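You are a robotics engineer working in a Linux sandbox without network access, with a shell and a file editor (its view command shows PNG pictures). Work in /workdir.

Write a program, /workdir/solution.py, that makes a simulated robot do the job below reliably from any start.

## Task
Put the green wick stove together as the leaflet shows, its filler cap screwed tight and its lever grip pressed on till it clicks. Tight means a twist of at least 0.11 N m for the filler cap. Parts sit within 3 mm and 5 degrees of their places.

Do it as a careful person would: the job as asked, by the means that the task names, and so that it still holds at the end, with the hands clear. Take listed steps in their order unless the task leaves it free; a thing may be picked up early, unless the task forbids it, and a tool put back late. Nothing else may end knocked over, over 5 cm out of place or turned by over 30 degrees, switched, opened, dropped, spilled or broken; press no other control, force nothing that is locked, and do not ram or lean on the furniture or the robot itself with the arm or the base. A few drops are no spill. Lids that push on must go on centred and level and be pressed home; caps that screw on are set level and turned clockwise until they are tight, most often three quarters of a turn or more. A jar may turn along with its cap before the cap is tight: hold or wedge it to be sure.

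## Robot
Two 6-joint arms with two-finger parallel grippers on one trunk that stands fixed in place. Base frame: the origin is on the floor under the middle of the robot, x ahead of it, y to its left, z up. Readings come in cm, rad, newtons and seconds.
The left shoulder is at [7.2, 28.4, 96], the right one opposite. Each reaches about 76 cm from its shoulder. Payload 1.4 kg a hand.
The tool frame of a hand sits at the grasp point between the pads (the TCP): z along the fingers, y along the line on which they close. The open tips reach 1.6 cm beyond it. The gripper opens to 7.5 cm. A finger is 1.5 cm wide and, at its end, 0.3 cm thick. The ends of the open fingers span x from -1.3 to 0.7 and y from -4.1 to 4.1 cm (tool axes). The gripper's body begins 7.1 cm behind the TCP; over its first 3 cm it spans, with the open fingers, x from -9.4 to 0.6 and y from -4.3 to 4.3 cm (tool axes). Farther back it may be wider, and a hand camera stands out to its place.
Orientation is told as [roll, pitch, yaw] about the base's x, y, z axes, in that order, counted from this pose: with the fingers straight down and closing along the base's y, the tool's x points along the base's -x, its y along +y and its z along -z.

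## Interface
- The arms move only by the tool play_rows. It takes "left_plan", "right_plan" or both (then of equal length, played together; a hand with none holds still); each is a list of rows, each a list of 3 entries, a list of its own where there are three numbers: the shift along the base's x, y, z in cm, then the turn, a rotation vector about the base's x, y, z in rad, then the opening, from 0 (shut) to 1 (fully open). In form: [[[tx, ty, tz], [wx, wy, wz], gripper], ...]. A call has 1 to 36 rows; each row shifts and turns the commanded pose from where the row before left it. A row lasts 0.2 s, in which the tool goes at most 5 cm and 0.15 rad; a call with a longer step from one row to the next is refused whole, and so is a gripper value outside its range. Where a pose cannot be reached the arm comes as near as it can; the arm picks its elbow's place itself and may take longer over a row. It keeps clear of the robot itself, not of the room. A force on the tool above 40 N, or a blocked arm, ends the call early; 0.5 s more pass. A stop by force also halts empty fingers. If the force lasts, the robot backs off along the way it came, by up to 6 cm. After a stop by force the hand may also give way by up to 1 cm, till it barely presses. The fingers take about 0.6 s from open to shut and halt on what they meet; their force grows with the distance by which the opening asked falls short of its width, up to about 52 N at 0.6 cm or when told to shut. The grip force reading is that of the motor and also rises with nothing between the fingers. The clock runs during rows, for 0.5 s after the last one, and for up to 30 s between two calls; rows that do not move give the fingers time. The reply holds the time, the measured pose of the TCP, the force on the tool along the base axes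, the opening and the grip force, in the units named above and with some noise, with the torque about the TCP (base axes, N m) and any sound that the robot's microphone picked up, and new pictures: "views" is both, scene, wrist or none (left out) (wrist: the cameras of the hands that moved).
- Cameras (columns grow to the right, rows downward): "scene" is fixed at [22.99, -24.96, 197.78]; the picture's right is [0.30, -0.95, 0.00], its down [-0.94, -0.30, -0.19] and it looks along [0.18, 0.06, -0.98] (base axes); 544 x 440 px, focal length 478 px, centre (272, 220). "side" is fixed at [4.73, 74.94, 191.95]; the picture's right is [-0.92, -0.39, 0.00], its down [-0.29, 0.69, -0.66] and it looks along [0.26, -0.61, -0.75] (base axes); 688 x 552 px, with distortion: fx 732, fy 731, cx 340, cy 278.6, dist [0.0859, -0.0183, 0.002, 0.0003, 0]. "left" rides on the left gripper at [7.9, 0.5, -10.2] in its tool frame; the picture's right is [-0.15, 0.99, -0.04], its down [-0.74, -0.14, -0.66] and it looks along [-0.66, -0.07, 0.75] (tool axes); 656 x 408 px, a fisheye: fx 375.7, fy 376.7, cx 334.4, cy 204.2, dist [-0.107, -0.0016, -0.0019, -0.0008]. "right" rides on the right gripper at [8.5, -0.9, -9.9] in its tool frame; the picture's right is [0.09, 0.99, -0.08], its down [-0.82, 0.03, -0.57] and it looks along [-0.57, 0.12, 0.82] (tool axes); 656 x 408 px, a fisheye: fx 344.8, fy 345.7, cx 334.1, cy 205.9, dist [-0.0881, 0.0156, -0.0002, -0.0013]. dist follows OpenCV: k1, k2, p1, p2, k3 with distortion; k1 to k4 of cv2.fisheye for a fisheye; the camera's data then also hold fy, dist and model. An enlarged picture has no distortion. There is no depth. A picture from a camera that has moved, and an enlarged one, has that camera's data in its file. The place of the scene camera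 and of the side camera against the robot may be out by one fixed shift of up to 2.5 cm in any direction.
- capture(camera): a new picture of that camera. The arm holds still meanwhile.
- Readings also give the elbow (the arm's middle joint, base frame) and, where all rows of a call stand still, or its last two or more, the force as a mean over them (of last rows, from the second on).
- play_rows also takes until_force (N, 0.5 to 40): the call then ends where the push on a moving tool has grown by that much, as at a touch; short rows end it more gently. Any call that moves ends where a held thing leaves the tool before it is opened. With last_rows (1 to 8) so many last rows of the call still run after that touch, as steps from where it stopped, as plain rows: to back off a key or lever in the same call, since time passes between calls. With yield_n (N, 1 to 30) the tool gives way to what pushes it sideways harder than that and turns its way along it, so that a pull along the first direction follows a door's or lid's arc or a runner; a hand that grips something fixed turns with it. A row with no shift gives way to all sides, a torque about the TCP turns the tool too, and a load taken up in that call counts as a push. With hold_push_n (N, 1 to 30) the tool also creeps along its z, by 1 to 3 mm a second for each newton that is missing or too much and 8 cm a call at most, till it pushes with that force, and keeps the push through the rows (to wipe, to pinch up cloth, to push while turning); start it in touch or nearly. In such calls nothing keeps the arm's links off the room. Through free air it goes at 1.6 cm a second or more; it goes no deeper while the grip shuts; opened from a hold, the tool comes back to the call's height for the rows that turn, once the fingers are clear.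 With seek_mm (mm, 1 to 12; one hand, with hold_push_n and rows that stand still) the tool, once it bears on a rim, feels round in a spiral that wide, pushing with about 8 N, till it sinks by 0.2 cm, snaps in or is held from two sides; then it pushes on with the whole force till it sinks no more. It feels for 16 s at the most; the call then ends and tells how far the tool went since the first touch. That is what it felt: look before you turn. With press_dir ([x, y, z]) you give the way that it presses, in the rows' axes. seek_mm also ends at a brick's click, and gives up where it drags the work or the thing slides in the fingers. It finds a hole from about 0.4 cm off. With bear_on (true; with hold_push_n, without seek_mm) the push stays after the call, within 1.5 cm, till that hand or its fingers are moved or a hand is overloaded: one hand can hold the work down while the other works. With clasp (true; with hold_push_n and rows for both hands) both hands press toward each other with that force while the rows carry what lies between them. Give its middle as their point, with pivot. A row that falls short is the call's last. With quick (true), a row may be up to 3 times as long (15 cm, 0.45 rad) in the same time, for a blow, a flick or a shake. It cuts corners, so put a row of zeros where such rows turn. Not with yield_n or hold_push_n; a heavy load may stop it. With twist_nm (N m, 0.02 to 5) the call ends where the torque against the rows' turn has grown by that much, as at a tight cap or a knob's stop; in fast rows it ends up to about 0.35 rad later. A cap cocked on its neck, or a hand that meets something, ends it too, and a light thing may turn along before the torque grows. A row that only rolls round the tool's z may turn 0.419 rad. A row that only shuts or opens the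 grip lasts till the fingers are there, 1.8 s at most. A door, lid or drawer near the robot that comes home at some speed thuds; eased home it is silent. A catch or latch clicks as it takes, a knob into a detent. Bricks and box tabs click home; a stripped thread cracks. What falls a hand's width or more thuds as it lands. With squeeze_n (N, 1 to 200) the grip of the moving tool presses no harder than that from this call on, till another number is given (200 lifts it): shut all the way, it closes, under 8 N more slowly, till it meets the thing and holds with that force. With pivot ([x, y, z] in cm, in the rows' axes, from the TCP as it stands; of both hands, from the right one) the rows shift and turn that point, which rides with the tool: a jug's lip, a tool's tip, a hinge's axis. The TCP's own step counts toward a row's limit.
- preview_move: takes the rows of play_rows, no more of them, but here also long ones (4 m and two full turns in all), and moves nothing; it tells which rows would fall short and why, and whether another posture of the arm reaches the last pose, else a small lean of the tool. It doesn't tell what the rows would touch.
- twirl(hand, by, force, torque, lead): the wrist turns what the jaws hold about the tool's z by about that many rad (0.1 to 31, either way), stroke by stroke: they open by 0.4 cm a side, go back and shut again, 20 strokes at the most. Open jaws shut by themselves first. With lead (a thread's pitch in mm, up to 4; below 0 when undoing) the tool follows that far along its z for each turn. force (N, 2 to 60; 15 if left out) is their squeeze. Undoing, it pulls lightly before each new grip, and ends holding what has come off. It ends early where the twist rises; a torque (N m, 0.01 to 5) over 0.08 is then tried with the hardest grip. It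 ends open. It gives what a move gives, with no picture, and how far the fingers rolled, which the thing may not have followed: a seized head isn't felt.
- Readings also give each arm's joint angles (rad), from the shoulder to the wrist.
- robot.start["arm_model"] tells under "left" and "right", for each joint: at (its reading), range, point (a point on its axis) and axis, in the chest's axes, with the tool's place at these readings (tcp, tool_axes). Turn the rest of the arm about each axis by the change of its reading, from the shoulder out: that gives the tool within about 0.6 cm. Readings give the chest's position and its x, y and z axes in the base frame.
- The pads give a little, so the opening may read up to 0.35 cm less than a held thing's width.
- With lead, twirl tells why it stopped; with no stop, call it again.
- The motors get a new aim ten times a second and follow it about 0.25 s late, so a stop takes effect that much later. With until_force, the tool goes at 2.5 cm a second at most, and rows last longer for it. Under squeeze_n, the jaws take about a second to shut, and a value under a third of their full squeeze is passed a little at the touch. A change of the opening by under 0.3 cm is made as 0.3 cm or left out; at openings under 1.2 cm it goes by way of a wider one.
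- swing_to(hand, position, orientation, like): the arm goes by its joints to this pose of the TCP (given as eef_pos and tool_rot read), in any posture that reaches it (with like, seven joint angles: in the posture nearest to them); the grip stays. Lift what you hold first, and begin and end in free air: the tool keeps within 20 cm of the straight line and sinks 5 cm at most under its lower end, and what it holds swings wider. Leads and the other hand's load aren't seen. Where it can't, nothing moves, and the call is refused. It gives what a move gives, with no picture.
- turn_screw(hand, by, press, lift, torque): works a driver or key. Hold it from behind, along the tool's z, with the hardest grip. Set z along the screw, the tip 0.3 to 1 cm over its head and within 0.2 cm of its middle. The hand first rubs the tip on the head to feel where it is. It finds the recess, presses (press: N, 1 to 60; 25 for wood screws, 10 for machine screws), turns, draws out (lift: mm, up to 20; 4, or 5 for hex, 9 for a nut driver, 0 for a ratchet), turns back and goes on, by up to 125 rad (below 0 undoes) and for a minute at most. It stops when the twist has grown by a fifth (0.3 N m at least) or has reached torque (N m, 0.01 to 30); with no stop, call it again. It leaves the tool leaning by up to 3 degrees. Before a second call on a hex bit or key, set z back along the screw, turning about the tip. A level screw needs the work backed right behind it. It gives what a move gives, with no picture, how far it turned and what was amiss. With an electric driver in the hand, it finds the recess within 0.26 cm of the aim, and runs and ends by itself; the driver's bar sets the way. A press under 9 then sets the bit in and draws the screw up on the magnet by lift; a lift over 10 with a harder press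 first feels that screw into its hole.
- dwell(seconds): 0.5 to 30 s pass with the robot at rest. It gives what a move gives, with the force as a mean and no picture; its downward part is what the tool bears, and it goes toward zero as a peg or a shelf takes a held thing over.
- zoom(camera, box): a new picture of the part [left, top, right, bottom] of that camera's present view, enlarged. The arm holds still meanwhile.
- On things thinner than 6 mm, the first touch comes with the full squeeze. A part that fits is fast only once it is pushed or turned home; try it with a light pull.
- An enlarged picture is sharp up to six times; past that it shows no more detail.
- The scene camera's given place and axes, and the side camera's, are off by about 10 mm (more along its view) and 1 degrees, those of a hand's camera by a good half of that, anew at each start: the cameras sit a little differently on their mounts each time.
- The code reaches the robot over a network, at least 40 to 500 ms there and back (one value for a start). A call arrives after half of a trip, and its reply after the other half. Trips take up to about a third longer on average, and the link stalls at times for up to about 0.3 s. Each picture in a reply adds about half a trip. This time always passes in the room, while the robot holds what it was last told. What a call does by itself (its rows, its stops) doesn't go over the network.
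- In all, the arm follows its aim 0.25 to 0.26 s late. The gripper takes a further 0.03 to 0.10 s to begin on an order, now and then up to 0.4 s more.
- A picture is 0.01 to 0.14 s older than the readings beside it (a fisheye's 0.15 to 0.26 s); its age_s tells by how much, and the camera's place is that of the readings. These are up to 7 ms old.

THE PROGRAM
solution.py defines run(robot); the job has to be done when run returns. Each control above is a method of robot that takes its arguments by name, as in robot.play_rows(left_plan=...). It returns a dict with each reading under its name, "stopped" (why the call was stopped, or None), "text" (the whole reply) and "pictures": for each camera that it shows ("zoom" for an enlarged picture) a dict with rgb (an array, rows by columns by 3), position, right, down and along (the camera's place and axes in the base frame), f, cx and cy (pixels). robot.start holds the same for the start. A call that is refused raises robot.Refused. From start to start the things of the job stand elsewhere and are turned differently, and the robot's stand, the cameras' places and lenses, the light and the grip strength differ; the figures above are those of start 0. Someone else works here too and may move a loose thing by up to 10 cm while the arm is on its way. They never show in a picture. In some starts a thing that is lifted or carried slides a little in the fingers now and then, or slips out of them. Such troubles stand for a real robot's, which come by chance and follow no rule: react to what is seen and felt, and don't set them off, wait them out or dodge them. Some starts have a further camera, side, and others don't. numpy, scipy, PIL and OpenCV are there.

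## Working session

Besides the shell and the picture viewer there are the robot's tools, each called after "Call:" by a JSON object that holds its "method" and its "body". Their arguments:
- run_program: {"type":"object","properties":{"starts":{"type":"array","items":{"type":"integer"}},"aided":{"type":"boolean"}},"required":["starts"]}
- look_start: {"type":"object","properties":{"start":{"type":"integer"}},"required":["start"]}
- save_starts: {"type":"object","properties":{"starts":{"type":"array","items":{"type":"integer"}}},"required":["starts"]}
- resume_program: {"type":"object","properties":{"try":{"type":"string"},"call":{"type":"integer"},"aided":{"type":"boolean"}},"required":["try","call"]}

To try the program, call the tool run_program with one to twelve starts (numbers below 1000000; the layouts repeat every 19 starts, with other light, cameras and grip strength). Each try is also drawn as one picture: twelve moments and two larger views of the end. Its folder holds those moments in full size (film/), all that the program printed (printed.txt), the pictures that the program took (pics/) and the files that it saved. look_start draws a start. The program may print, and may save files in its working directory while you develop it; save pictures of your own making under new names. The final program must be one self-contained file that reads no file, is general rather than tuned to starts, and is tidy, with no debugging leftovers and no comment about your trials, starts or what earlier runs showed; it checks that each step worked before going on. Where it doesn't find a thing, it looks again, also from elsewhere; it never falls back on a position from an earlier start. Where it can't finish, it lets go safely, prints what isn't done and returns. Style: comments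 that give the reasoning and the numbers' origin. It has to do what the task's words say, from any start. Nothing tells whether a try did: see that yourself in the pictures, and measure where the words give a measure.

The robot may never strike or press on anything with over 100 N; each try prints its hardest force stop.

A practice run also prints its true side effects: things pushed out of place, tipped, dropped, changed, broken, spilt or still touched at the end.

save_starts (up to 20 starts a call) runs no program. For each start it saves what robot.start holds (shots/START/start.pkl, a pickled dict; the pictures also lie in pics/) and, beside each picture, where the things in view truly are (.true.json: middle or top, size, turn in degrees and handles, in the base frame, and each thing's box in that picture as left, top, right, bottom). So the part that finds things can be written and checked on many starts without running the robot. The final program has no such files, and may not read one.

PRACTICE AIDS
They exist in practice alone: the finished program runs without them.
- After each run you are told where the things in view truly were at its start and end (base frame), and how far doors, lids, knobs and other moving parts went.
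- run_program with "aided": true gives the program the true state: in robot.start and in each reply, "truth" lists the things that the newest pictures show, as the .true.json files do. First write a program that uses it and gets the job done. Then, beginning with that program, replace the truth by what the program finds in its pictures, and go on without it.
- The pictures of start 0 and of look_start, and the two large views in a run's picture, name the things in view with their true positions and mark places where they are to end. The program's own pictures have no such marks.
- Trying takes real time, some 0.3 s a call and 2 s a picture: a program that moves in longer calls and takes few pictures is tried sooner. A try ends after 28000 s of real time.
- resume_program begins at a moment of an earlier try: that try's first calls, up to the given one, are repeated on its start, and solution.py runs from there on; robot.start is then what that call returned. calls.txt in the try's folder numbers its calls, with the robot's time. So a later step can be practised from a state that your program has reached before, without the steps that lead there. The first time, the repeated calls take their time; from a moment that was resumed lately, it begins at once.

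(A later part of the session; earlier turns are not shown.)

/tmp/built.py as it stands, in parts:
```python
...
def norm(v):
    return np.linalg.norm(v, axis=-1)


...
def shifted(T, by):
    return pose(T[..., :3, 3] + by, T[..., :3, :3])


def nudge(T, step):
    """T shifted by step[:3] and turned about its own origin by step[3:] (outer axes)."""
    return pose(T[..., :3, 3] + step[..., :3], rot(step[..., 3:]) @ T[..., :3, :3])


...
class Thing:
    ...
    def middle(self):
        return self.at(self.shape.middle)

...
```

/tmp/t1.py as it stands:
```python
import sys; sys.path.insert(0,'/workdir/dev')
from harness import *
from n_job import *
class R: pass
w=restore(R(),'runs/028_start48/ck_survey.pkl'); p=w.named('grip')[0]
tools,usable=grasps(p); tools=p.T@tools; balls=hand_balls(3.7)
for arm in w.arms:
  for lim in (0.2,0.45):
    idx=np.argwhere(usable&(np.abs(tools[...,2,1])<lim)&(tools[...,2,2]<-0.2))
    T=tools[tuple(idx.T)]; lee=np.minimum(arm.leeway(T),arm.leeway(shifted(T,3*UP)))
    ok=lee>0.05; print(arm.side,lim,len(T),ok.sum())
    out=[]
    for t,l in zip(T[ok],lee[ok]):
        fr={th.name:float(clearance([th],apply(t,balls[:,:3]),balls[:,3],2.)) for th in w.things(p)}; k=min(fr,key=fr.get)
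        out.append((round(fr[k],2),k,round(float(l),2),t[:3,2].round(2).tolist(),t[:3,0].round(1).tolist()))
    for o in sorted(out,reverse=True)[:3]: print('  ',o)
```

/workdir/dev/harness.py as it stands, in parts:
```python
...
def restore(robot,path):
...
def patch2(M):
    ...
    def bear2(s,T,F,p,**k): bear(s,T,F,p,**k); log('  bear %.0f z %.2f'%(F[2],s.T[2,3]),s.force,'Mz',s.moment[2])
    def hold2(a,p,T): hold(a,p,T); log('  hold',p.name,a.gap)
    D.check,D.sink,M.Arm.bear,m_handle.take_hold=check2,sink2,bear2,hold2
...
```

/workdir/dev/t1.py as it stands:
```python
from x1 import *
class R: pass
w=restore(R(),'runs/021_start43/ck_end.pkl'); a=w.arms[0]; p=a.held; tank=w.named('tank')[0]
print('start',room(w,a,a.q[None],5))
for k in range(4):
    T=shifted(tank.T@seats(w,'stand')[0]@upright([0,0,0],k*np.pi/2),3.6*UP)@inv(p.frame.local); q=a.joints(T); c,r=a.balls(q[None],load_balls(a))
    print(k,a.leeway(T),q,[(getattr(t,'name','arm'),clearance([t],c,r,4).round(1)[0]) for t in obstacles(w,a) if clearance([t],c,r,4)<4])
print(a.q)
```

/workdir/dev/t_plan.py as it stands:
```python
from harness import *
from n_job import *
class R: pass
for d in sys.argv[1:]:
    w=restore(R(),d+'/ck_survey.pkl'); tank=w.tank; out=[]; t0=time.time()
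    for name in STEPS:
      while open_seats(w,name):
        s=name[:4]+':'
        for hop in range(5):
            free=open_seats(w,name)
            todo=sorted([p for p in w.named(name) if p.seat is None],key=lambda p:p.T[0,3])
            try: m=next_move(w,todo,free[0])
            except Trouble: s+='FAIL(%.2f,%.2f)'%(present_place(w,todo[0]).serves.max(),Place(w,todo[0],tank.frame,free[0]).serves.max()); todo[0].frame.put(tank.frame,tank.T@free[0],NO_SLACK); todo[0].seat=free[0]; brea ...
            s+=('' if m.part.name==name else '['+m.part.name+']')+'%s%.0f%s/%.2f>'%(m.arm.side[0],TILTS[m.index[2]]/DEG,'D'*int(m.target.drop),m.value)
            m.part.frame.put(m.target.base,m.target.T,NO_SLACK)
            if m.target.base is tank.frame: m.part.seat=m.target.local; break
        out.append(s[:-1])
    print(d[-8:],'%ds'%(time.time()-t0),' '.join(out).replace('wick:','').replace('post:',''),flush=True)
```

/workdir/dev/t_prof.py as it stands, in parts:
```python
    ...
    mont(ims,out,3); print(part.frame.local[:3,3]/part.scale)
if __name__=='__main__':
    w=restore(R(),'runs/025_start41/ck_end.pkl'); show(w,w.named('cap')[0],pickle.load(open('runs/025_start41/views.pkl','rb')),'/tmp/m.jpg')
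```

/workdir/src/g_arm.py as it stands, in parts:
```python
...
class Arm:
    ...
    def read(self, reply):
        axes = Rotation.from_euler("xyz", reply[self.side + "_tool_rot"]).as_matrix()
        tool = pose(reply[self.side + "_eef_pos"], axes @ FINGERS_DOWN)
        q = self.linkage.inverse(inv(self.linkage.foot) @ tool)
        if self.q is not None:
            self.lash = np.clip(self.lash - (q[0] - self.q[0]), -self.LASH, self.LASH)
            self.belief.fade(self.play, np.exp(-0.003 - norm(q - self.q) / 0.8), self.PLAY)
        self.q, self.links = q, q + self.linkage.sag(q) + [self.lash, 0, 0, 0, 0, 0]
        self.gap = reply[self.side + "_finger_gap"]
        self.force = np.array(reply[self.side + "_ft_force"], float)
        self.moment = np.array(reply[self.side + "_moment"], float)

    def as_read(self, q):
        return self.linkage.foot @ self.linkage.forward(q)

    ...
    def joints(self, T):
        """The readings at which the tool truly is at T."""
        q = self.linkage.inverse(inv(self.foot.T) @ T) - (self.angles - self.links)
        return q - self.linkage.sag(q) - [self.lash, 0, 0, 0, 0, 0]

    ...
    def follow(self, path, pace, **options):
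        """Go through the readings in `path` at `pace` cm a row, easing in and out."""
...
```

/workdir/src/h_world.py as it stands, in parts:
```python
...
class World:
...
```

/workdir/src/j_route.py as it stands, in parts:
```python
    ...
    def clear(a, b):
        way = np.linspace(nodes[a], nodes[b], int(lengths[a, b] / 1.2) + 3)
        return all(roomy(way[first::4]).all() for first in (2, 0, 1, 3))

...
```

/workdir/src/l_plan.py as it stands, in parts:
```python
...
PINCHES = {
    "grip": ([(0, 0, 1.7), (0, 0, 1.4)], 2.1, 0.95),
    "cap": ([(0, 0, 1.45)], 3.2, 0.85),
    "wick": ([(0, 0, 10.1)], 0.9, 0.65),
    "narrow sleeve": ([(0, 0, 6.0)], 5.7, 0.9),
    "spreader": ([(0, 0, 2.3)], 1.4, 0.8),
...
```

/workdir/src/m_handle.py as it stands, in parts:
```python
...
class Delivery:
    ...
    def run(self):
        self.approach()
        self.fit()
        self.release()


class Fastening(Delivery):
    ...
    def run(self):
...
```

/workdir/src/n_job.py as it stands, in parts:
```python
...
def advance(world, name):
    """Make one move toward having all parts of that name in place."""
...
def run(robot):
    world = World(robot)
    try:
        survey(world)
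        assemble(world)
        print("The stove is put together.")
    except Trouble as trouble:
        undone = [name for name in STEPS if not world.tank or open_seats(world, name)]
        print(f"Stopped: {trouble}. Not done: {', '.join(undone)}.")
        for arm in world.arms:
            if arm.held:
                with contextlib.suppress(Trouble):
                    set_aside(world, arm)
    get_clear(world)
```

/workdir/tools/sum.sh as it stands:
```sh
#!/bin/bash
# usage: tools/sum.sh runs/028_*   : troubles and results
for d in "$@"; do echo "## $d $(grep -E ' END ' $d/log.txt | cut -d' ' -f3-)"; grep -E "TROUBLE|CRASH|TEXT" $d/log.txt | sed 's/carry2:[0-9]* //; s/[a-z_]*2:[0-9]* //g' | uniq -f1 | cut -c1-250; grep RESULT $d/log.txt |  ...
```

Call:
{"method": "run_program", "body": {"starts": [46,47,49,50,52,54,55,56,57,58,59,67]}}

```text
start 46: the program ran to its end; ended at 248 s after 104 calls; force stops 0; side effects: none; picture: runs/029_start46/film.png
truly, at the start (base frame, cm): stove tank middle [44.6, -25.6, 78.6], turned -93.0 degrees; stove wick middle [32.2, 2.0, 79.6], turned -37.0 degrees; stove wick middle [26.2, -55.4, 79.6], turned 71.0 degrees; stove wick middle [31.7, -4.6, 79.6], turned -143.0 degrees; stove wick middle [32.0, -1.3, 79.6], turned -176.0 degrees; stove wick middle [26.7, -59.5, 79.6], turned 76.0 degrees; stove wick middle [35.7, -1.6, 79.6], turned -1.0 degrees; stove wick middle [35.4, -4.9, 79.6], turned 71.0 degrees; stove wick middle [35.1, -8.3, 79.6], turned -132.0 degrees; narrow burner sleeve middle [35.5, 13.6, 77.6], turned 67.0 degrees; wide burner sleeve middle [52.1, -47.9, 78.1], turned -94.0 degrees; heat shield middle [37.7, -45.9, 78.5], turned -85.0 degrees; flame spreader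 middle [30.4, -18.4, 75.2], turned -89.0 degrees; stove post middle [31.4, -8.0, 81.2], turned -58.0 degrees; stove post middle [35.9, 1.7, 81.2], turned -176.0 degrees; stove post middle [27.3, -63.7, 81.2], turned -178.0 degrees
truly, at the end (base frame, cm): stove tank middle [44.6, -25.6, 78.6], turned -93.0 degrees; stove wick middle [32.2, 2.0, 79.6], turned -37.0 degrees; stove wick middle [26.2, -55.4, 79.6], turned 71.0 degrees; stove wick middle [31.7, -4.6, 79.6], turned -143.0 degrees; stove wick middle [32.0, -1.3, 79.6], turned -176.0 degrees; stove wick middle [26.7, -59.5, 79.6], turned 76.0 degrees; stove wick middle [35.7, -1.6, 79.6], turned -1.0 degrees; stove wick middle [35.4, -4.9, 79.6], turned 71.0 degrees; stove wick middle [35.1, -8.3, 79.6], turned -132.0 degrees; narrow burner sleeve middle [35.5, 13.6, 77.6], turned 67.0 degrees; wide burner sleeve middle [52.1, -47.9, 78.1], turned -94.0 degrees; heat shield middle [37.7, -45.9, 78.5], turned -85.0 degrees; flame spreader middle [30.4, -18.4, 75.2], turned -89.0 degrees; stove post middle [31.4, -8.0, 81.2], turned -58.0 degrees; stove post middle [35.9, 1.7, 81.2], turned -176.0 degrees; stove post middle [27.3, -63.7, 81.2], turned -178.0 degrees
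CRASH

start 47: the program ran to its end; ended at 152 s after 72 calls; force stops 0; side effects: none; picture: runs/029_start47/film.png
truly, at the start (base frame, cm): stove tank middle [59.7, -7.6, 78.0], turned -97.0 degrees; stove wick middle [47.2, -50.5, 79.0], turned -51.0 degrees; stove wick middle [49.1, -46.7, 79.0], turned -79.0 degrees; stove wick middle [36.6, 19.5, 79.0], turned 43.0 degrees; stove wick middle [37.1, 9.4, 79.0], turned 26.0 degrees; stove wick middle [40.4, 19.7, 79.0], turned -15.0 degrees; stove wick middle [40.5, 16.3, 79.0], turned -139.0 degrees; stove wick middle [40.7, 13.0, 79.0], turned -166.0 degrees; stove wick middle [40.9, 9.6, 79.0], turned -7.0 degrees; narrow burner sleeve middle [55.6, 38.3, 77.0], turned -146.0 degrees; wide burner sleeve middle [44.5, -32.3, 77.5], turned 159.0 degrees; heat shield middle [70.5, -27.6, 77.9], turned -2.0 degrees; flame spreader middle [55.3, -33.9, 74.6], turned -85.0 degrees; stove post middle [50.9, -42.9, 80.6], turned 97.0 degrees; stove post middle [37.0, 12.8, 80.6], turned 128.0 degrees; stove post middle [36.8, 16.2, 80.6], turned 173.0 degrees
truly, at the end (base frame, cm): stove tank middle [59.7, -7.6, 78.0], turned -97.0 degrees; stove wick middle [47.2, -50.5, 79.0], turned -51.0 degrees; stove wick middle [49.1, -46.7, 79.0], turned -79.0 degrees; stove wick middle [36.6, 19.5, 79.0], turned 43.0 degrees; stove wick middle [37.1, 9.4, 79.0], turned 26.0 degrees; stove wick middle [40.4, 19.7, 79.0], turned -15.0 degrees; stove wick middle [40.5, 16.3, 79.0], turned -139.0 degrees; stove wick middle [40.7, 13.0, 79.0], turned -166.0 degrees; stove wick middle [40.9, 9.6, 79.0], turned -7.0 degrees; narrow burner sleeve middle [55.6, 38.3, 77.0], turned -146.0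 degrees; wide burner sleeve middle [44.5, -32.3, 77.5], turned 159.0 degrees; heat shield middle [70.5, -27.6, 77.9], turned -2.0 degrees; flame spreader middle [55.3, -33.9, 74.6], turned -85.0 degrees; stove post middle [50.9, -42.9, 80.6], turned 97.0 degrees; stove post middle [37.0, 12.8, 80.6], turned 128.0 degrees; stove post middle [36.8, 16.2, 80.6], turned 173.0 degrees
Stopped: the right arm fell short. Not done: grip, cap, wick, narrow sleeve, spreader, wide sleeve, shield, post, ring, stand.

start 49: the program ran to its end; ended at 199 s after 89 calls; force stops 0; side effects: none; picture: runs/029_start49/film.png
truly, at the start (base frame, cm): stove tank middle [51.7, -9.8, 78.3], turned -83.0 degrees; stove wick middle [32.7, 8.5, 79.3], turned -64.0 degrees; stove wick middle [33.5, -42.7, 79.3], turned -156.0 degrees; stove wick middle [33.8, -46.9, 79.3], turned -70.0 degrees; stove wick middle [35.5, -1.2, 79.3], turned -49.0 degrees; stove wick middle [33.7, 5.3, 79.3], turned -55.0 degrees; stove wick middle [34.1, -51.1, 79.3], turned 116.0 degrees; stove wick middle [39.1, -0.2, 79.3], turned -128.0 degrees; stove wick middle [37.3, 6.3, 79.3], turned 44.0 degrees; narrow burner sleeve middle [45.7, 35.1, 77.3], turned 153.0 degrees; wide burner sleeve middle [45.2, -28.5, 77.8], turned -91.0 degrees; heat shield middle [70.7, -33.7, 78.2], turned 33.0 degrees; flame spreader middle [44.2, -39.8, 74.9], turned -54.0 degrees; stove post middle [36.3, 9.5, 80.9], turned -129.0 degrees; stove post middle [34.6, 2.0, 80.9], turned -37.0 degrees; stove post middle [38.2, 3.0, 80.9], turned 26.0 degrees
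truly, at the end (base frame, cm): stove tank middle [51.7, -9.8, 78.3], turned -83.0 degrees; stove wick middle [32.7, 8.5, 79.3], turned -64.0 degrees; stove wick middle [33.5, -42.7, 79.3], turned -156.0 degrees; stove wick middle [33.8, -46.9, 79.3], turned -70.0 degrees; stove wick middle [35.5, -1.2, 79.3], turned -49.0 degrees; stove wick middle [33.7, 5.3, 79.3], turned -55.0 degrees; stove wick middle [34.1, -51.1, 79.3], turned 116.0 degrees; stove wick middle [39.1, -0.2, 79.3], turned -128.0 degrees; stove wick middle [37.3, 6.3, 79.3], turned 44.0 degrees; narrow burner sleeve middle [45.7, 35.1, 77.3], turned 153.0 degrees; wide burner sleeve middle [45.2, -28.5, 77.8], turned -91.0 degrees; heat shield middle [70.7, -33.7, 78.2], turned 33.0 degrees; flame spreader middle [44.2, -39.8, 74.9], turned -54.0 degrees; stove post middle [36.3, 9.5, 80.9], turned -129.0 degrees; stove post middle [34.6, 2.0, 80.9], turned -37.0 degrees; stove post middle [38.2, 3.0, 80.9], turned 26.0 degrees
CRASH

start 50: the program ran to its end; ended at 292 s after 127 calls; force stops 0; side effects: none; picture: runs/029_start50/film.png
truly, at the start (base frame, cm): stove tank middle [47.4, -14.5, 79.1], turned -107.0 degrees; stove wick middle [23.5, -56.0, 80.1], turned 180.0 degrees; stove wick middle [27.2, -56.0, 80.1], turned -73.0 degrees; stove wick middle [27.2, -52.7, 80.1], turned 117.0 degrees; stove wick middle [27.2, -49.3, 80.1], turned 35.0 degrees; stove wick middle [24.2, 3.5, 80.1], turned 169.0 degrees; stove wick middle [23.5, -52.7, 80.1], turned -169.0 degrees; stove wick middle [24.3, -0.7, 80.1], turned -122.0 degrees; stove wick middle [24.3, -4.8, 80.1], turned 12.0 degrees; narrow burner sleeve middle [44.8, 31.8, 78.1], turned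 -50.0 degrees; wide burner sleeve middle [51.8, -41.6, 78.6], turned -129.0 degrees; heat shield middle [30.9, -39.1, 79.0], turned 172.0 degrees; flame spreader middle [33.5, -53.1, 75.8], turned -31.0 degrees; stove post middle [23.5, -49.4, 81.7], turned -165.0 degrees; stove post middle [23.5, -59.4, 81.7], turned 57.0 degrees; stove post middle [27.3, -59.3, 81.7], turned 171.0 degrees
truly, at the end (base frame, cm): stove tank middle [47.4, -14.5, 79.1], turned -107.0 degrees; stove wick middle [23.5, -56.0, 80.1], turned 180.0 degrees; stove wick middle [27.2, -56.0, 80.1], turned -73.0 degrees; stove wick middle [27.2, -52.7, 80.1], turned 117.0 degrees; stove wick middle [27.2, -49.3, 80.1], turned 35.0 degrees; stove wick middle [24.2, 3.5, 80.1], turned 169.0 degrees; stove wick middle [23.5, -52.7, 80.1], turned -169.0 degrees; stove wick middle [24.3, -0.7, 80.1], turned -122.0 degrees; stove wick middle [24.3, -4.8, 80.1], turned 12.0 degrees; narrow burner sleeve middle [44.8, 31.8, 78.1], turned -50.0 degrees; wide burner sleeve middle [51.8, -41.6, 78.6], turned -129.0 degrees; heat shield middle [30.9, -39.1, 79.0], turned 172.0 degrees; flame spreader middle [33.5, -53.1, 75.8], turned -31.0 degrees; stove post middle [23.5, -49.4, 81.7], turned -165.0 degrees; stove post middle [23.5, -59.4, 81.7], turned 57.0 degrees; stove post middle [27.3, -59.3, 81.7], turned 171.0 degrees
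grip: no hand can get the grip to a place
grip: no hand can get the grip to a place
grip: no hand can get the grip to a place
grip: no hand can get the grip to a place
grip: no hand can get the grip to a place
grip: no hand can get the grip to a place
grip: no hand can get the grip to a place
grip: no hand can get the grip to a place
Stopped: the grip can't be put in. Not done: grip, cap, wick, narrow sleeve, spreader, wide sleeve, shield, post, ring, stand.

start 52: the program ran to its end; ended at 213 s after 88 calls; force stops 0; side effects: none; picture: runs/029_start52/film.png
truly, at the start (base frame, cm): stove tank middle [48.6, -25.3, 79.0], turned -112.0 degrees; stove wick middle [33.5, 5.3, 80.0], turned -78.0 degrees; stove wick middle [32.9, 1.8, 80.0], turned 2.0 degrees; stove wick middle [32.4, -1.6, 80.0], turned -115.0 degrees; stove wick middle [28.7, -61.3, 80.0], turned -9.0 degrees; stove wick middle [37.4, 4.7, 80.0], turned 33.0 degrees; stove wick middle [30.7, -69.9, 80.0], turned -140.0 degrees; stove wick middle [29.7, -65.6, 80.0], turned 179.0 degrees; stove wick middle [35.7, -5.7, 80.0], turned 48.0 degrees; narrow burner sleeve middle [49.2, 19.9, 77.9], turned -147.0 degrees; wide burner sleeve middle [33.0, -49.9, 78.4], turned 171.0 degrees; heat shield middle [50.0, -50.7, 78.9], turned 3.0 degrees; flame spreader middle [62.1, -42.0, 75.4], turned -177.0 degrees; stove post middle [31.8, -5.1, 81.7], turned 49.0 degrees; stove post middle [36.2, -2.3, 81.7], turned -155.0 degrees; stove post middle [36.8, 1.2, 81.7], turned -63.0 degrees
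truly, at the end (base frame, cm): stove tank middle [48.6, -25.3, 79.0], turned -112.0 degrees; stove wick middle [33.5, 5.3, 80.0], turned -78.0 degrees; stove wick middle [32.9, 1.8, 80.0], turned 2.0 degrees; stove wick middle [32.4, -1.6, 80.0], turned -115.0 degrees; stove wick middle [28.7, -61.3, 80.0], turned -9.0 degrees; stove wick middle [37.4, 4.7, 80.0], turned 33.0 degrees; stove wick middle [30.7, -69.9, 80.0], turned -140.0 degrees; stove wick middle [29.7, -65.6, 80.0], turned 179.0 degrees; stove wick middle [35.7, -5.7, 80.0], turned 48.0 degrees; narrow burner sleeve middle [49.2, 19.9, 77.9], turned -147.0 degrees; wide burner sleeve middle [33.0, -49.9, 78.4], turned 171.0 degrees; heat shield middle [50.0, -50.7, 78.9], turned 3.0 degrees; flame spreader middle [62.1, -42.0, 75.4], turned -177.0 degrees; stove post middle [31.8, -5.1, 81.7], turned 49.0 degrees; stove post middle [36.2, -2.3, 81.7], turned -155.0 degrees; stove post middle [36.8, 1.2, 81.7], turned -63.0 degrees
CRASH

start 54: the program ran to its end; ended at 224 s after 92 calls; force stops 0; side effects: none; picture: runs/029_start54/film.png
truly, at the start (base frame, cm): stove tank middle [46.6, 13.3, 79.3], turned -90.0 degrees; stove wick middle [28.0, -27.2, 80.3], turned -167.0 degrees; stove wick middle [29.7, -24.1, 80.3], turned -109.0 degrees; stove wick middle [31.3, -20.9, 80.3], turned -64.0 degrees; stove wick middle [33.0, -17.7, 80.3], turned 161.0 degrees; stove wick middle [24.5, -25.4, 80.3], turned -23.0 degrees; stove wick middle [26.1, -22.2, 80.3], turned 23.0 degrees; stove wick middle [27.8, -19.0, 80.3], turned 97.0 degrees; stove wick middle [29.5, -15.8, 80.3], turned 91.0 degrees; narrow burner sleeve middle [39.0, 61.5, 78.2], turned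 -169.0 degrees; wide burner sleeve middle [27.1, -0.2, 78.7], turned -164.0 degrees; heat shield middle [54.1, -8.6, 79.2], turned -10.0 degrees; flame spreader middle [26.8, 50.0, 75.7], turned -90.0 degrees; stove post middle [29.5, 28.9, 82.1], turned -153.0 degrees; stove post middle [29.8, 33.4, 82.1], turned -113.0 degrees; stove post middle [30.1, 37.9, 82.1], turned -4.0 degrees
truly, at the end (base frame, cm): stove tank middle [46.6, 13.3, 79.3], turned -90.0 degrees; stove wick middle [28.0, -27.2, 80.3], turned -167.0 degrees; stove wick middle [29.7, -24.1, 80.3], turned -109.0 degrees; stove wick middle [31.3, -20.9, 80.3], turned -64.0 degrees; stove wick middle [33.0, -17.7, 80.3], turned 161.0 degrees; stove wick middle [24.5, -25.4, 80.3], turned -23.0 degrees; stove wick middle [26.1, -22.2, 80.3], turned 23.0 degrees; stove wick middle [27.8, -19.0, 80.3], turned 97.0 degrees; stove wick middle [29.5, -15.8, 80.3], turned 91.0 degrees; narrow burner sleeve middle [39.0, 61.5, 78.2], turned -169.0 degrees; wide burner sleeve middle [27.1, -0.2, 78.7], turned -164.0 degrees; heat shield middle [54.1, -8.6, 79.2], turned -10.0 degrees; flame spreader middle [26.8, 50.0, 75.7], turned -90.0 degrees; stove post middle [29.5, 28.9, 82.1], turned -153.0 degrees; stove post middle [29.8, 33.4, 82.1], turned -113.0 degrees; stove post middle [30.1, 37.9, 82.1], turned -4.0 degrees
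CRASH

start 55: the program ran to its end; ended at 231 s after 90 calls; force stops 0; side effects: none; picture: runs/029_start55/film.png
truly, at the start (base frame, cm): stove tank middle [48.3, -12.8, 78.5], turned -12.0 degrees; stove wick middle [34.4, 13.9, 79.4], turned -179.0 degrees; stove wick middle [30.8, 10.4, 79.4], turned 168.0 degrees; stove wick middle [31.0, 7.1, 79.4], turned -44.0 degrees; stove wick middle [39.7, -44.2, 79.4], turned 68.0 degrees; stove wick middle [41.8, -52.3, 79.4], turned -75.0 degrees; stove wick middle [30.7, 13.8, 79.4], turned -10.0 degrees; stove wick middle [34.7, 7.2, 79.4], turned 87.0 degrees; stove wick middle [34.8, 3.9, 79.4], turned -128.0 degrees; narrow burner sleeve middle [34.2, 37.2, 77.4], turned 29.0 degrees; wide burner sleeve middle [57.2, -33.4, 77.9], turned -85.0 degrees; heat shield middle [39.4, -33.5, 78.4], turned -94.0 degrees; flame spreader middle [35.1, 30.0, 75.1], turned 158.0 degrees; stove post middle [31.1, 3.7, 81.0], turned 11.0 degrees; stove post middle [40.8, -48.2, 81.0], turned -63.0 degrees; stove post middle [34.6, 10.6, 81.0], turned 149.0 degrees
truly, at the end (base frame, cm): stove tank middle [48.3, -12.8, 78.5], turned -12.0 degrees; stove wick middle [34.4, 13.9, 79.4], turned -179.0 degrees; stove wick middle [30.8, 10.4, 79.4], turned 168.0 degrees; stove wick middle [31.0, 7.1, 79.4], turned -44.0 degrees; stove wick middle [39.7, -44.2, 79.4], turned 68.0 degrees; stove wick middle [41.8, -52.3, 79.4], turned -75.0 degrees; stove wick middle [30.7, 13.8, 79.4], turned -10.0 degrees; stove wick middle [34.7, 7.2, 79.4], turned 87.0 degrees; stove wick middle [34.8, 3.9, 79.4], turned -128.0 degrees; narrow burner sleeve middle [34.2, 37.2, 77.4], turned 29.0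 degrees; wide burner sleeve middle [57.2, -33.4, 77.9], turned -85.0 degrees; heat shield middle [39.4, -33.5, 78.4], turned -94.0 degrees; flame spreader middle [35.1, 30.0, 75.1], turned 158.0 degrees; stove post middle [31.1, 3.7, 81.0], turned 11.0 degrees; stove post middle [40.8, -48.2, 81.0], turned -63.0 degrees; stove post middle [34.6, 10.6, 81.0], turned 149.0 degrees
CRASH

start 56: the program ran to its end; ended at 243 s after 96 calls; force stops 0; side effects: none; picture: runs/029_start56/film.png
truly, at the start (base frame, cm): stove tank middle [45.8, -23.9, 79.9], turned -91.0 degrees; stove wick middle [26.7, -5.8, 80.9], turned 73.0 degrees; stove wick middle [26.4, -9.3, 80.9], turned 115.0 degrees; stove wick middle [30.6, -6.2, 80.9], turned -145.0 degrees; stove wick middle [26.0, -12.8, 80.9], turned -36.0 degrees; stove wick middle [30.7, -66.3, 80.9], turned 133.0 degrees; stove wick middle [30.2, -9.7, 80.9], turned -55.0 degrees; stove wick middle [29.9, -13.2, 80.9], turned -139.0 degrees; stove wick middle [29.8, -70.6, 80.9], turned 25.0 degrees; narrow burner sleeve middle [36.0, 27.4, 78.9], turned 165.0 degrees; wide burner sleeve middle [31.2, -51.0, 79.3], turned 120.0 degrees; heat shield middle [63.6, -44.4, 79.8], turned 157.0 degrees; flame spreader middle [23.5, 19.3, 76.4], turned -65.0 degrees; stove post middle [31.6, -62.0, 82.6], turned 14.0 degrees; stove post middle [25.6, -16.3, 82.6], turned -19.0 degrees; stove post middle [29.5, -16.7, 82.6], turned -41.0 degrees
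truly, at the end (base frame, cm): stove tank middle [45.8, -23.9, 79.9], turned -91.0 degrees; stove wick middle [26.7, -5.8, 80.9], turned 73.0 degrees; stove wick middle [26.4, -9.3, 80.9], turned 115.0 degrees; stove wick middle [30.6, -6.2, 80.9], turned -145.0 degrees; stove wick middle [26.0, -12.8, 80.9], turned -36.0 degrees; stove wick middle [30.7, -66.3, 80.9], turned 133.0 degrees; stove wick middle [30.2, -9.7, 80.9], turned -55.0 degrees; stove wick middle [29.9, -13.2, 80.9], turned -139.0 degrees; stove wick middle [29.8, -70.6, 80.9], turned 25.0 degrees; narrow burner sleeve middle [36.0, 27.4, 78.9], turned 165.0 degrees; wide burner sleeve middle [31.2, -51.0, 79.3], turned 120.0 degrees; heat shield middle [63.6, -44.4, 79.8], turned 157.0 degrees; flame spreader middle [23.5, 19.3, 76.4], turned -65.0 degrees; stove post middle [31.6, -62.0, 82.6], turned 14.0 degrees; stove post middle [25.6, -16.3, 82.6], turned -19.0 degrees; stove post middle [29.5, -16.7, 82.6], turned -41.0 degrees
CRASH

start 57: the program ran to its end; ended at 262 s after 93 calls; force stops 0; side effects: none; picture: runs/029_start57/film.png
truly, at the start (base frame, cm): stove tank middle [50.5, -11.5, 79.2], turned -81.0 degrees; stove wick middle [28.0, 4.2, 80.1], turned 105.0 degrees; stove wick middle [40.4, -59.6, 80.1], turned 179.0 degrees; stove wick middle [39.8, -56.3, 80.1], turned 44.0 degrees; stove wick middle [39.1, -53.0, 80.1], turned -53.0 degrees; stove wick middle [37.4, -63.7, 80.1], turned 39.0 degrees; stove wick middle [27.9, 8.4, 80.1], turned -17.0 degrees; stove wick middle [36.1, -57.1, 80.1], turned 74.0 degrees; stove wick middle [28.1, 0.0, 80.1], turned -172.0 degrees; narrow burner sleeve middle [44.0, 29.2, 78.2], turned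 163.0 degrees; wide burner sleeve middle [59.2, -40.3, 78.6], turned -24.0 degrees; heat shield middle [30.2, -42.5, 79.1], turned 149.0 degrees; flame spreader middle [30.3, 15.9, 75.8], turned 24.0 degrees; stove post middle [35.4, -53.7, 81.8], turned -132.0 degrees; stove post middle [36.8, -60.4, 81.8], turned -91.0 degrees; stove post middle [41.1, -62.9, 81.8], turned -69.0 degrees
truly, at the end (base frame, cm): stove tank middle [50.5, -11.5, 79.2], turned -81.0 degrees; stove wick middle [28.0, 4.2, 80.1], turned 105.0 degrees; stove wick middle [40.4, -59.6, 80.1], turned 179.0 degrees; stove wick middle [39.8, -56.3, 80.1], turned 44.0 degrees; stove wick middle [39.1, -53.0, 80.1], turned -53.0 degrees; stove wick middle [37.4, -63.7, 80.1], turned 39.0 degrees; stove wick middle [27.9, 8.4, 80.1], turned -17.0 degrees; stove wick middle [36.1, -57.1, 80.1], turned 74.0 degrees; stove wick middle [28.1, 0.0, 80.1], turned -172.0 degrees; narrow burner sleeve middle [44.0, 29.2, 78.2], turned 163.0 degrees; wide burner sleeve middle [59.2, -40.3, 78.6], turned -24.0 degrees; heat shield middle [30.2, -42.5, 79.1], turned 149.0 degrees; flame spreader middle [30.3, 15.9, 75.8], turned 24.0 degrees; stove post middle [35.4, -53.7, 81.8], turned -132.0 degrees; stove post middle [36.8, -60.4, 81.8], turned -91.0 degrees; stove post middle [41.1, -62.9, 81.8], turned -69.0 degrees
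CRASH

start 58: the program ran to its end; ended at 332 s after 116 calls; force stops 0; side effects: none; picture: runs/029_start58/film.png
truly, at the start (base frame, cm): stove tank middle [41.6, -11.1, 78.1], turned -92.0 degrees; stove wick middle [32.6, -39.6, 79.1], turned 136.0 degrees; stove wick middle [36.5, -39.2, 79.1], turned -54.0 degrees; stove wick middle [33.2, -46.5, 79.1], turned -145.0 degrees; stove wick middle [33.5, -50.0, 79.1], turned 91.0 degrees; stove wick middle [36.8, -42.7, 79.1], turned 40.0 degrees; stove wick middle [24.8, 8.8, 79.1], turned -19.0 degrees; stove wick middle [37.1, -46.2, 79.1], turned 49.0 degrees; stove wick middle [37.4, -49.7, 79.1], turned 82.0 degrees; narrow burner sleeve middle [28.7, 33.5, 77.0], turned -155.0 degrees; wide burner sleeve middle [27.8, -31.2, 77.5], turned -90.0 degrees; heat shield middle [52.6, -38.3, 78.0], turned 30.0 degrees; flame spreader middle [25.6, 20.9, 74.6], turned 161.0 degrees; stove post middle [32.9, -43.0, 80.8], turned -121.0 degrees; stove post middle [24.8, 4.5, 80.8], turned -83.0 degrees; stove post middle [24.9, 0.1, 80.8], turned 101.0 degrees
truly, at the end (base frame, cm): stove tank middle [41.6, -11.1, 78.1], turned -92.0 degrees; stove wick middle [32.6, -39.6, 79.1], turned 136.0 degrees; stove wick middle [36.5, -39.2, 79.1], turned -54.0 degrees; stove wick middle [33.2, -46.5, 79.1], turned -145.0 degrees; stove wick middle [33.5, -50.0, 79.1], turned 91.0 degrees; stove wick middle [36.8, -42.7, 79.1], turned 40.0 degrees; stove wick middle [24.8, 8.8, 79.1], turned -19.0 degrees; stove wick middle [37.1, -46.2, 79.1], turned 49.0 degrees; stove wick middle [37.4, -49.7, 79.1], turned 82.0 degrees; narrow burner sleeve middle [28.7, 33.5, 77.0],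 turned -155.0 degrees; wide burner sleeve middle [27.8, -31.2, 77.5], turned -90.0 degrees; heat shield middle [52.6, -38.3, 78.0], turned 30.0 degrees; flame spreader middle [25.6, 20.9, 74.6], turned 161.0 degrees; stove post middle [32.9, -43.0, 80.8], turned -121.0 degrees; stove post middle [24.8, 4.5, 80.8], turned -83.0 degrees; stove post middle [24.9, 0.1, 80.8], turned 101.0 degrees
CRASH

start 59: the program ran to its end; ended at 287 s after 101 calls; force stops 0; side effects: stove outer is still touched; picture: runs/029_start59/film.png
truly, at the start (base frame, cm): stove tank middle [46.0, -19.1, 79.8], turned 162.0 degrees; stove wick middle [24.2, -55.9, 80.8], turned 20.0 degrees; stove wick middle [23.8, -59.5, 80.8], turned -120.0 degrees; stove wick middle [23.4, -63.1, 80.8], turned -145.0 degrees; stove wick middle [23.1, -66.7, 80.8], turned -8.0 degrees; stove wick middle [28.2, -56.4, 80.8], turned 13.0 degrees; stove wick middle [27.8, -59.9, 80.8], turned -138.0 degrees; stove wick middle [27.4, -63.5, 80.8], turned 151.0 degrees; stove wick middle [27.0, -67.1, 80.8], turned -31.0 degrees; narrow burner sleeve middle [38.1, 28.7, 78.7], turned -10.0 degrees; wide burner sleeve middle [29.6, -39.3, 79.2], turned -91.0 degrees; heat shield middle [49.9, -44.4, 79.7], turned -20.0 degrees; flame spreader middle [52.5, 25.5, 76.1], turned 109.0 degrees; stove post middle [29.6, 5.0, 82.5], turned -3.0 degrees; stove post middle [30.3, 0.5, 82.5], turned -24.0 degrees; stove post middle [30.9, -3.9, 82.5], turned 59.0 degrees
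truly, at the end (base frame, cm): stove tank middle [46.0, -19.1, 79.8], turned 162.0 degrees; stove wick middle [24.2, -55.9, 80.8], turned 20.0 degrees; stove wick middle [23.8, -59.5, 80.8], turned -120.0 degrees; stove wick middle [23.4, -63.1, 80.8], turned -145.0 degrees; stove wick middle [23.1, -66.7, 80.8], turned -8.0 degrees; stove wick middle [28.2, -56.4, 80.8], turned 13.0 degrees; stove wick middle [27.8, -59.9, 80.8], turned -138.0 degrees; stove wick middle [27.4, -63.5, 80.8], turned 151.0 degrees; stove wick middle [27.0, -67.1, 80.8], turned -31.0 degrees; narrow burner sleeve middle [38.1, 28.7, 78.7], turned -10.0 degrees; wide burner sleeve middle [28.6, -33.9, 79.2], turned -63.0 degrees; heat shield middle [49.9, -44.4, 79.7], turned -20.0 degrees; flame spreader middle [52.5, 25.5, 76.1], turned 109.0 degrees; stove post middle [29.6, 5.0, 82.5], turned -3.0 degrees; stove post middle [30.3, 0.5, 82.5], turned -24.0 degrees; stove post middle [30.9, -3.9, 82.5], turned 59.0 degrees
CRASH

start 67: the program ran to its end; ended at 231 s after 89 calls; force stops 0; side effects: none; picture: runs/029_start67/film.png
truly, at the start (base frame, cm): stove tank middle [41.8, -10.6, 78.8], turned -100.0 degrees; stove wick middle [29.9, -57.7, 79.8], turned -34.0 degrees; stove wick middle [29.6, -54.1, 79.8], turned 142.0 degrees; stove wick middle [29.2, -50.6, 79.8], turned 6.0 degrees; stove wick middle [28.9, -47.1, 79.8], turned -9.0 degrees; stove wick middle [26.0, -58.1, 79.8], turned -20.0 degrees; stove wick middle [25.6, -54.5, 79.8], turned -171.0 degrees; stove wick middle [25.3, -51.0, 79.8], turned 47.0 degrees; stove wick middle [24.9, -47.5, 79.8], turned 84.0 degrees; narrow burner sleeve middle [42.5, 30.9, 77.7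], turned -77.0 degrees; wide burner sleeve middle [35.4, -33.3, 78.2], turned 26.0 degrees; heat shield middle [61.1, -33.0, 78.7], turned -168.0 degrees; flame spreader middle [23.4, -29.5, 75.2], turned 111.0 degrees; stove post middle [28.4, 6.6, 81.5], turned 107.0 degrees; stove post middle [27.6, 11.0, 81.5], turned -143.0 degrees; stove post middle [26.8, 15.3, 81.5], turned 144.0 degrees
truly, at the end (base frame, cm): stove tank middle [41.8, -10.6, 78.8], turned -100.0 degrees; stove wick middle [29.9, -57.7, 79.8], turned -34.0 degrees; stove wick middle [29.6, -54.1, 79.8], turned 142.0 degrees; stove wick middle [29.2, -50.6, 79.8], turned 6.0 degrees; stove wick middle [28.9, -47.1, 79.8], turned -9.0 degrees; stove wick middle [26.0, -58.1, 79.8], turned -20.0 degrees; stove wick middle [25.6, -54.5, 79.8], turned -171.0 degrees; stove wick middle [25.3, -51.0, 79.8], turned 47.0 degrees; stove wick middle [24.9, -47.5, 79.8], turned 84.0 degrees; narrow burner sleeve middle [42.5, 30.9, 77.7], turned -77.0 degrees; wide burner sleeve middle [35.4, -33.3, 78.2], turned 26.0 degrees; heat shield middle [61.1, -33.0, 78.7], turned -168.0 degrees; flame spreader middle [23.4, -29.5, 75.2], turned 111.0 degrees; stove post middle [28.4, 6.6, 81.5], turned 107.0 degrees; stove post middle [27.6, 11.0, 81.5], turned -143.0 degrees; stove post middle [26.8, 15.3, 81.5], turned 144.0 degrees
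CRASH
```

```bash
cd /workdir
grep -A30 CRASH runs/029_start49/log.txt | tail -9 | cut -c1-160; tools/sum.sh runs/029_* | grep -vE "^$|CRASH" | cut -c1-220
```

```text
  File "/workdir/src/n_job.py", line 22, in carry
    pick(world, move)
    ~~~~^^^^^^^^^^^^^
  File "/workdir/src/m_handle.py", line 104, in pick
    take_hold(arm, part, tool, 2.8)
    ~~~~~~~~~^^^^^^^^^^^^^^^^^^^^^^
TypeError: patch2.<locals>.hold2() takes 3 positional arguments but 4 were given

89 END sim 198.6 real 623 cpu 94
## runs/029_start46 sim 246.9 real 689 cpu 115
## runs/029_start47 sim 152.5 real 538 cpu 79
67 TEXT play_rows None right hand out of reach, approached as far as the arm can: row 7 (row 7: the arm would meet the robot's body; short by 0.8 cm and 0.017 rad)
## runs/029_start49 sim 198.6 real 623 cpu 94
## runs/029_start50 sim 291.8 real 767 cpu 158
84 TROUBLE no hand can get the grip to a place @ next_move:245 best_move:225 gaps [7.49, 7.49]
## runs/029_start52 sim 212.8 real 652 cpu 108
## runs/029_start54 sim 223.3 real 658 cpu 109
## runs/029_start55 sim 230.7 real 685 cpu 115
## runs/029_start56 sim 241.3 real 678 cpu 102
## runs/029_start57 sim 259.8 real 698 cpu 115
## runs/029_start58 sim 330.1 real 826 cpu 176
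## runs/029_start59 sim 284.3 real 724 cpu 127
## runs/029_start67 sim 229.7 real 664 cpu 112
```

```bash
cd /workdir && sed -i 's/def hold2(a,p,T): hold(a,p,T)/def hold2(a,p,*k): hold(a,p,*k)/' dev/harness.py; for d in runs/029_*; do echo -n "${d: -2} "; grep SPOT $d/log.txt | sed 's/ sleeve//; s/ rack//' | awk '{printf "%s%s%s ", ($3=="scene"?"":substr($3,1,2)":"), substr($4,1,3), substr($5,2)} END {print ""}';  grep -E " rods " $d/log.txt | awk '{print "     rods",$10,$11}'; done; grep -E "=====|wide sleeve  ?\[|grip \[" runs/029_start59/log.txt | cut -c1-150; awk '$1>=94' runs/029_start59/log.txt | grep -E "see|settle" | cut -c1-130
```

```text
46 tan.98 rin.84 sta.97 shi.60 wid.90 lea.71 nar.90 lon.87 sho.82 spr.96 gri.97 cap.97 si:shi.91 
     rods -0.55, 0.81,
47 tan.95 rin.88 sta.97 shi.84 wid.86 lea.91 nar.87 lon.85 sho.81 spr.99 gri.92 cap.97 
49 tan.97 rin.81 sta.97 shi.73 wid.91 lea.87 nar.96 lon.72 sho.78 spr.92 gri.86 cap.94 
     rods -0.21, 0.69,
50 tan.98 rin.84 sta.98 shi.76 wid.89 lea.92 nar.87 lon.76 sho.78 spr.90 gri.87 cap.86 
     rods -0.32, 0.79,
52 tan.98 rin.83 sta.97 shi.68 wid.92 lea.87 nar.97 lon.71 sho.75 spr.98 gri.93 cap.97 
     rods -0.14, 0.46,
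54 tan.97 rin.89 sta.98 shi.85 wid.98 lea.78 nar.96 lon.89 sho.76 spr.98 gri.93 cap.95 
     rods -0.22, 0.47,
55 tan.97 rin.89 sta.96 shi.85 wid.82 lea.79 nar.81 lon.85 sho.86 spr.98 gri.92 cap.94 
     rods -0.32, 0.55,
56 tan.97 rin.87 sta.97 shi.82 wid.92 lea.81 nar.90 lon.85 sho.89 spr.99 gri.84 cap.97 
     rods -0.52, 0.93,
57 tan.95 rin.83 sta.97 shi.86 wid.81 lea.66 nar.94 lon.80 sho.78 spr.98 gri.92 cap.76 
     rods -0.68, 0.74,
58 tan.98 rin.88 sta.98 shi.53 wid.80 lea.90 nar.98 lon.69 sho.54 sho.58 spr.98 gri.90 cap.83 le:shi.88 le:sho.31 le:sho.72 sho.65 
     rods -0.18, 0.24,
59 tan.00 rin.78 sta.96 shi.69 wid.89 lea.92 nar.97 lon.84 sho.70 spr.91 gri.96 cap.00 si:tan.94 
     rods -0.08, 0.41,
67 tan.95 rin.89 sta.98 shi.84 wid.95 lea.83 nar.91 lon.84 sho.63 spr.96 gri.95 cap.80 
     rods -0.3, 0.89,
94    wide sleeve [ 28.92 -39.23  79.27] yaw -0
94    grip [ 21.66 -34.94  75.74] yaw 164
95 ===== grip right q 0.33 pinch 1 tilt -128 [ 23.   -35.33  75.57] [39.2  -2.31 75.56] stop cpu 127
    log('=====',m.part.name,m.arm.side,'q %.2f'%m.value,'pinch',m.index[1],'tilt',round(M.TILTS[m.index[2]]/M.DEG),m.part.T[:3,3],m.target.T[:3,3],'SE
98  see#32 right grip True sup 0.73 n70 sh0.41 step [-0.06  0.2  -0.01] [ 0.01 -0.    0.79] sw -0.011 
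99  see left grip None
100  see#34 side grip True sup 0.93 n94 sh0.79 step [-0.12 -0.16  0.02] [-0.01 -0.03  0.57] sw 0.000 LOOSE
101  see scene grip None
```

View /workdir/runs/029_start59/film.png

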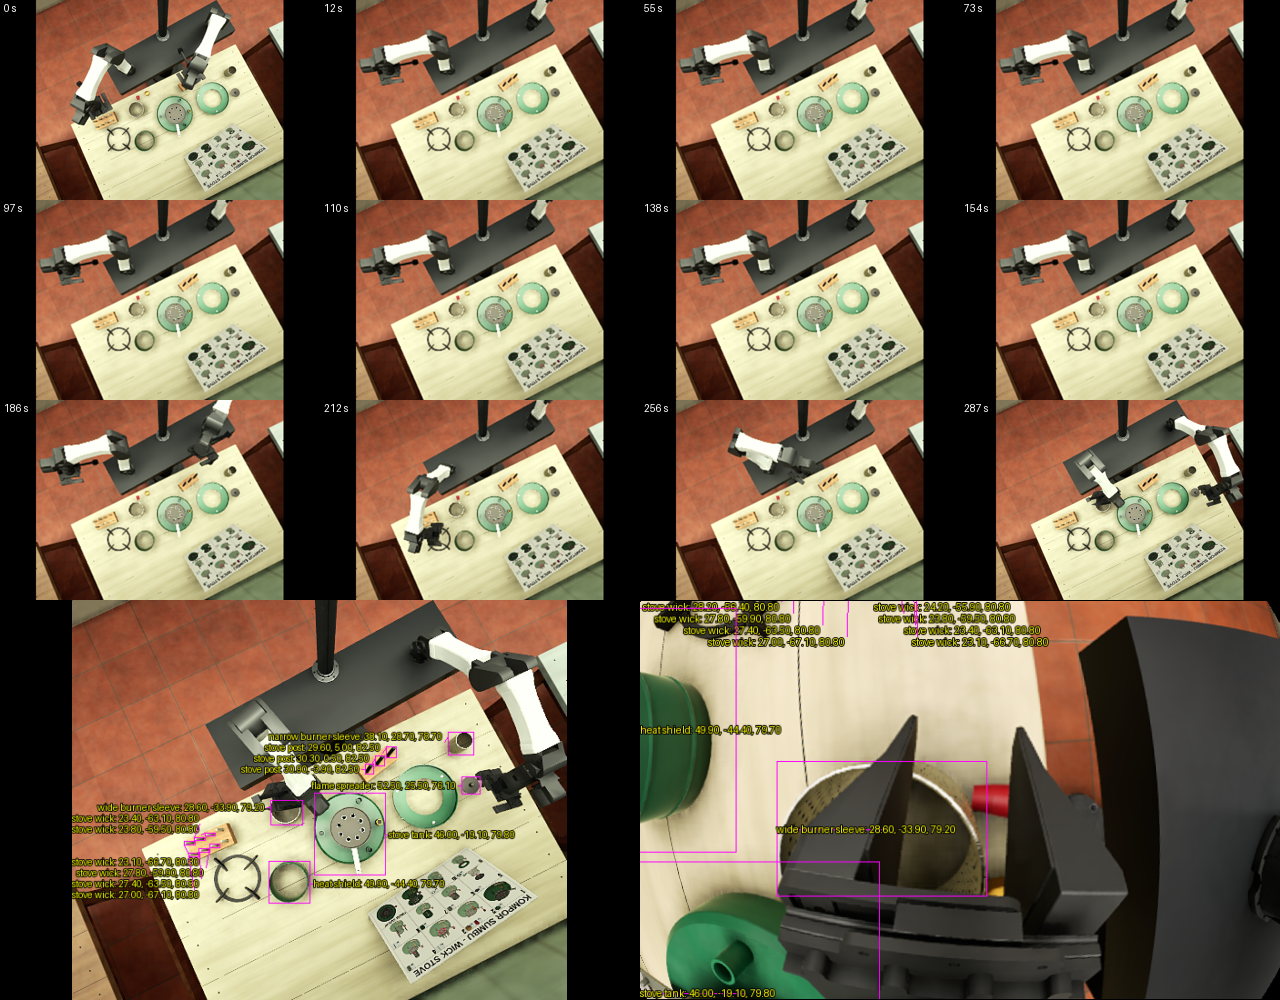

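```bash
cd /workdir && cat > dev/mock.py <<'EOF'
"""Offline smoke test: perfect robot, no pictures. python dev/mock.py runs/X [runs/Y ...]"""
from harness import *
import harness, n_job as M
from n_job import *
class Mock:
    class Refused(Exception): pass
    def bind(s,w): s.w=w; s.T={a.side:a.as_read(a.q) for a in w.arms}; s.gap={a.side:a.gap for a in w.arms}; s.rows=0; s.path=[]; s.n=0; s.low=0
    def reply(s):
        r=dict(stopped=None,text='heard: snap')
        for k,T in s.T.items(): r.update({k+'_eef_pos':T[:3,3],k+'_tool_rot':Rotation.from_matrix(T[:3,:3]@FINGERS_DOWN.T).as_euler('xyz'),k+'_finger_gap':s.gap[k],k+'_ft_force':[0,0,0],k+'_moment':[0,0,.4*(s.n>45)]})
        return r
    def dwell(s,**k): return s.reply()
    def play_rows(s,**k):
        for a in s.w.arms:
            rows=k.get(a.side+'_plan',[]); assert len(rows)<=36
            for d,r,g in rows:
                assert norm(d)<=5 and norm(r)<=.15 and 0<=g<=1,(d,r,g); s.T[a.side]=nudge(s.T[a.side],np.r_[d,r]); s.rows+=1; s.path.append((a.side,s.T[a.side]))
            if rows:
                s.gap[a.side]=g*7.5
                if g==0:
                    p=a.held or s.part; s.gap[a.side]=(2*p.shape.middle[2] if abs(a.T[:3,1]@p.T[:3,2])>.7 else PINCHES[p.name][1])*p.scale-.1
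        return s.reply()
def setup(path):
    r=Mock(); w=restore(r,path); r.bind(w)
    for a in w.arms: a.command=a.as_read(a.q); a.droop=np.zeros(6)
    return r,w
World.close_up=lambda s,*a,**k:None
World.match=lambda s,*a,**k:None
World.look=lambda s,slacks,*a,**k:[True]*len(slacks)
def bear(s,T,F,p,**k): s.world.robot.n+=1; s.follow(s.joints(shifted(T,-.02*UP)),3.)
Arm.bear=bear
OUT=[]; carry0=M.carry
def carry2(w,m):
    w.robot.part=m.part; OUT.append('%s:%s%s%s/%.2f'%(m.part.name[:3],m.arm.side[0],'' if m.target.is_seat else '>','D'*int(m.target.drop),m.value)); carry0(w,m)
M.carry=carry2
def go(r,w):
    M.World=lambda r:w; M.survey=lambda w:None; OUT.clear(); M.print=lambda *a:OUT.append('!'+a[0]+'!') if 'put together' not in a[0] and '!'+a[0]+'!' not in OUT[-1:] else None; t0=time.time(); M.run(r)
    return '%ds %drows '%(time.time()-t0,r.rows)+' '.join(o for o in OUT if o[0]=='!' or '>' in o or float(o[-4:])<.6)
if __name__=='__main__':
    for d in sys.argv[1:]:
        if os.path.exists(d+'/ck_survey.pkl'): print(d[-2:],go(*setup(d+'/ck_survey.pkl')),flush=True)
EOF
cat > /tmp/t5.py <<'EOF'
import sys; sys.path.insert(0,'/workdir/dev')
from mock import *
import m_handle
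r,w=setup('runs/029_start59/ck_94.pkl')
def stop(*a): raise KeyError
m_handle.take_hold=stop
try: M.advance(w,'grip')
except KeyError: pass
print([np.round(T[:3,3]-[0,0,w.level],1).tolist() for s,T in r.path if s=='right'][-9:])
EOF
python /tmp/t5.py; sed -i 's/028_start48/029_start50/; s/for lim in (0.2,0.45)/for lim in (0.2,)/; s/hand_balls(3.7)/hand_balls(3.9)/' /tmp/t1.py; python /tmp/t1.py; python dev/t_plan.py runs/029_start50 | cut -c1-250; grep -E "^83   " runs/029_start50/log.txt | grep -vE "wick|post" | cut -c4-
```

```text
[[23.3, -40.4, 9.3], [23.3, -39.3, 8.7], [23.2, -38.3, 8.1], [23.1, -37.3, 7.6], [22.9, -36.4, 7.1], [22.6, -35.6, 6.7], [22.4, -35.1, 6.4], [22.3, -34.9, 6.3], [22.3, -34.9, 6.3]]
left 0.2 150 12
   (0.35, 'trunk', 0.68, [-0.34, -0.91, -0.25], [-0.0, 0.3, -1.0])
   (0.29, 'trunk', 0.58, [-0.34, -0.86, -0.37], [0.0, 0.4, -0.9])
   (-0.08, 'trunk', 0.4, [-0.34, -0.8, -0.49], [0.1, 0.5, -0.9])
right 0.2 150 94
   (1.24, 'trunk', 0.33, [-0.31, -0.92, -0.25], [-0.2, -0.2, 1.0])
   (0.77, 'trunk', 0.33, [-0.32, -0.91, -0.25], [-0.1, -0.2, 1.0])
   (0.44, 'trunk', 0.33, [-0.34, -0.91, -0.25], [0.0, -0.3, 1.0])
_start50 17s grip:FAIL(0.00,1.05 cap:r30/1.09 r60/1.04 r60/1.04 r60/1.04 l60/1.04 l60/1.04 r60/1.00 r60/1.04 r60/1.02 narr:l45/1.10 spre:r22/1.17 wide:r30/0.63 shie:r38/0.55 r30/1.16 r30/1.16 r22/1.17 ring:r22/1.11 stan:r7/0.48
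   tank [ 46.91 -13.43  79.08] yaw 74
   ring [ 52.15 -64.32  75.69] yaw 95
   stand [41.09 14.61 75.62] yaw 10
   shield [ 30.5  -38.11  78.98] yaw -7
   wide sleeve [ 51.46 -40.54  78.52] yaw 1
   leaflet [73.45  5.41 87.05] yaw 18
   narrow sleeve [44.11 32.92 78.06] yaw 8
   long rack [ 25.   -53.43  76.43] yaw 91
   short rack [23.72  0.34 76.43] yaw 91
   spreader [ 33.11 -52.13  75.68] yaw 0
   grip [ 20.02 -34.34  75.24] yaw 70
   cap [24.82 27.43 75.26] yaw 0
```

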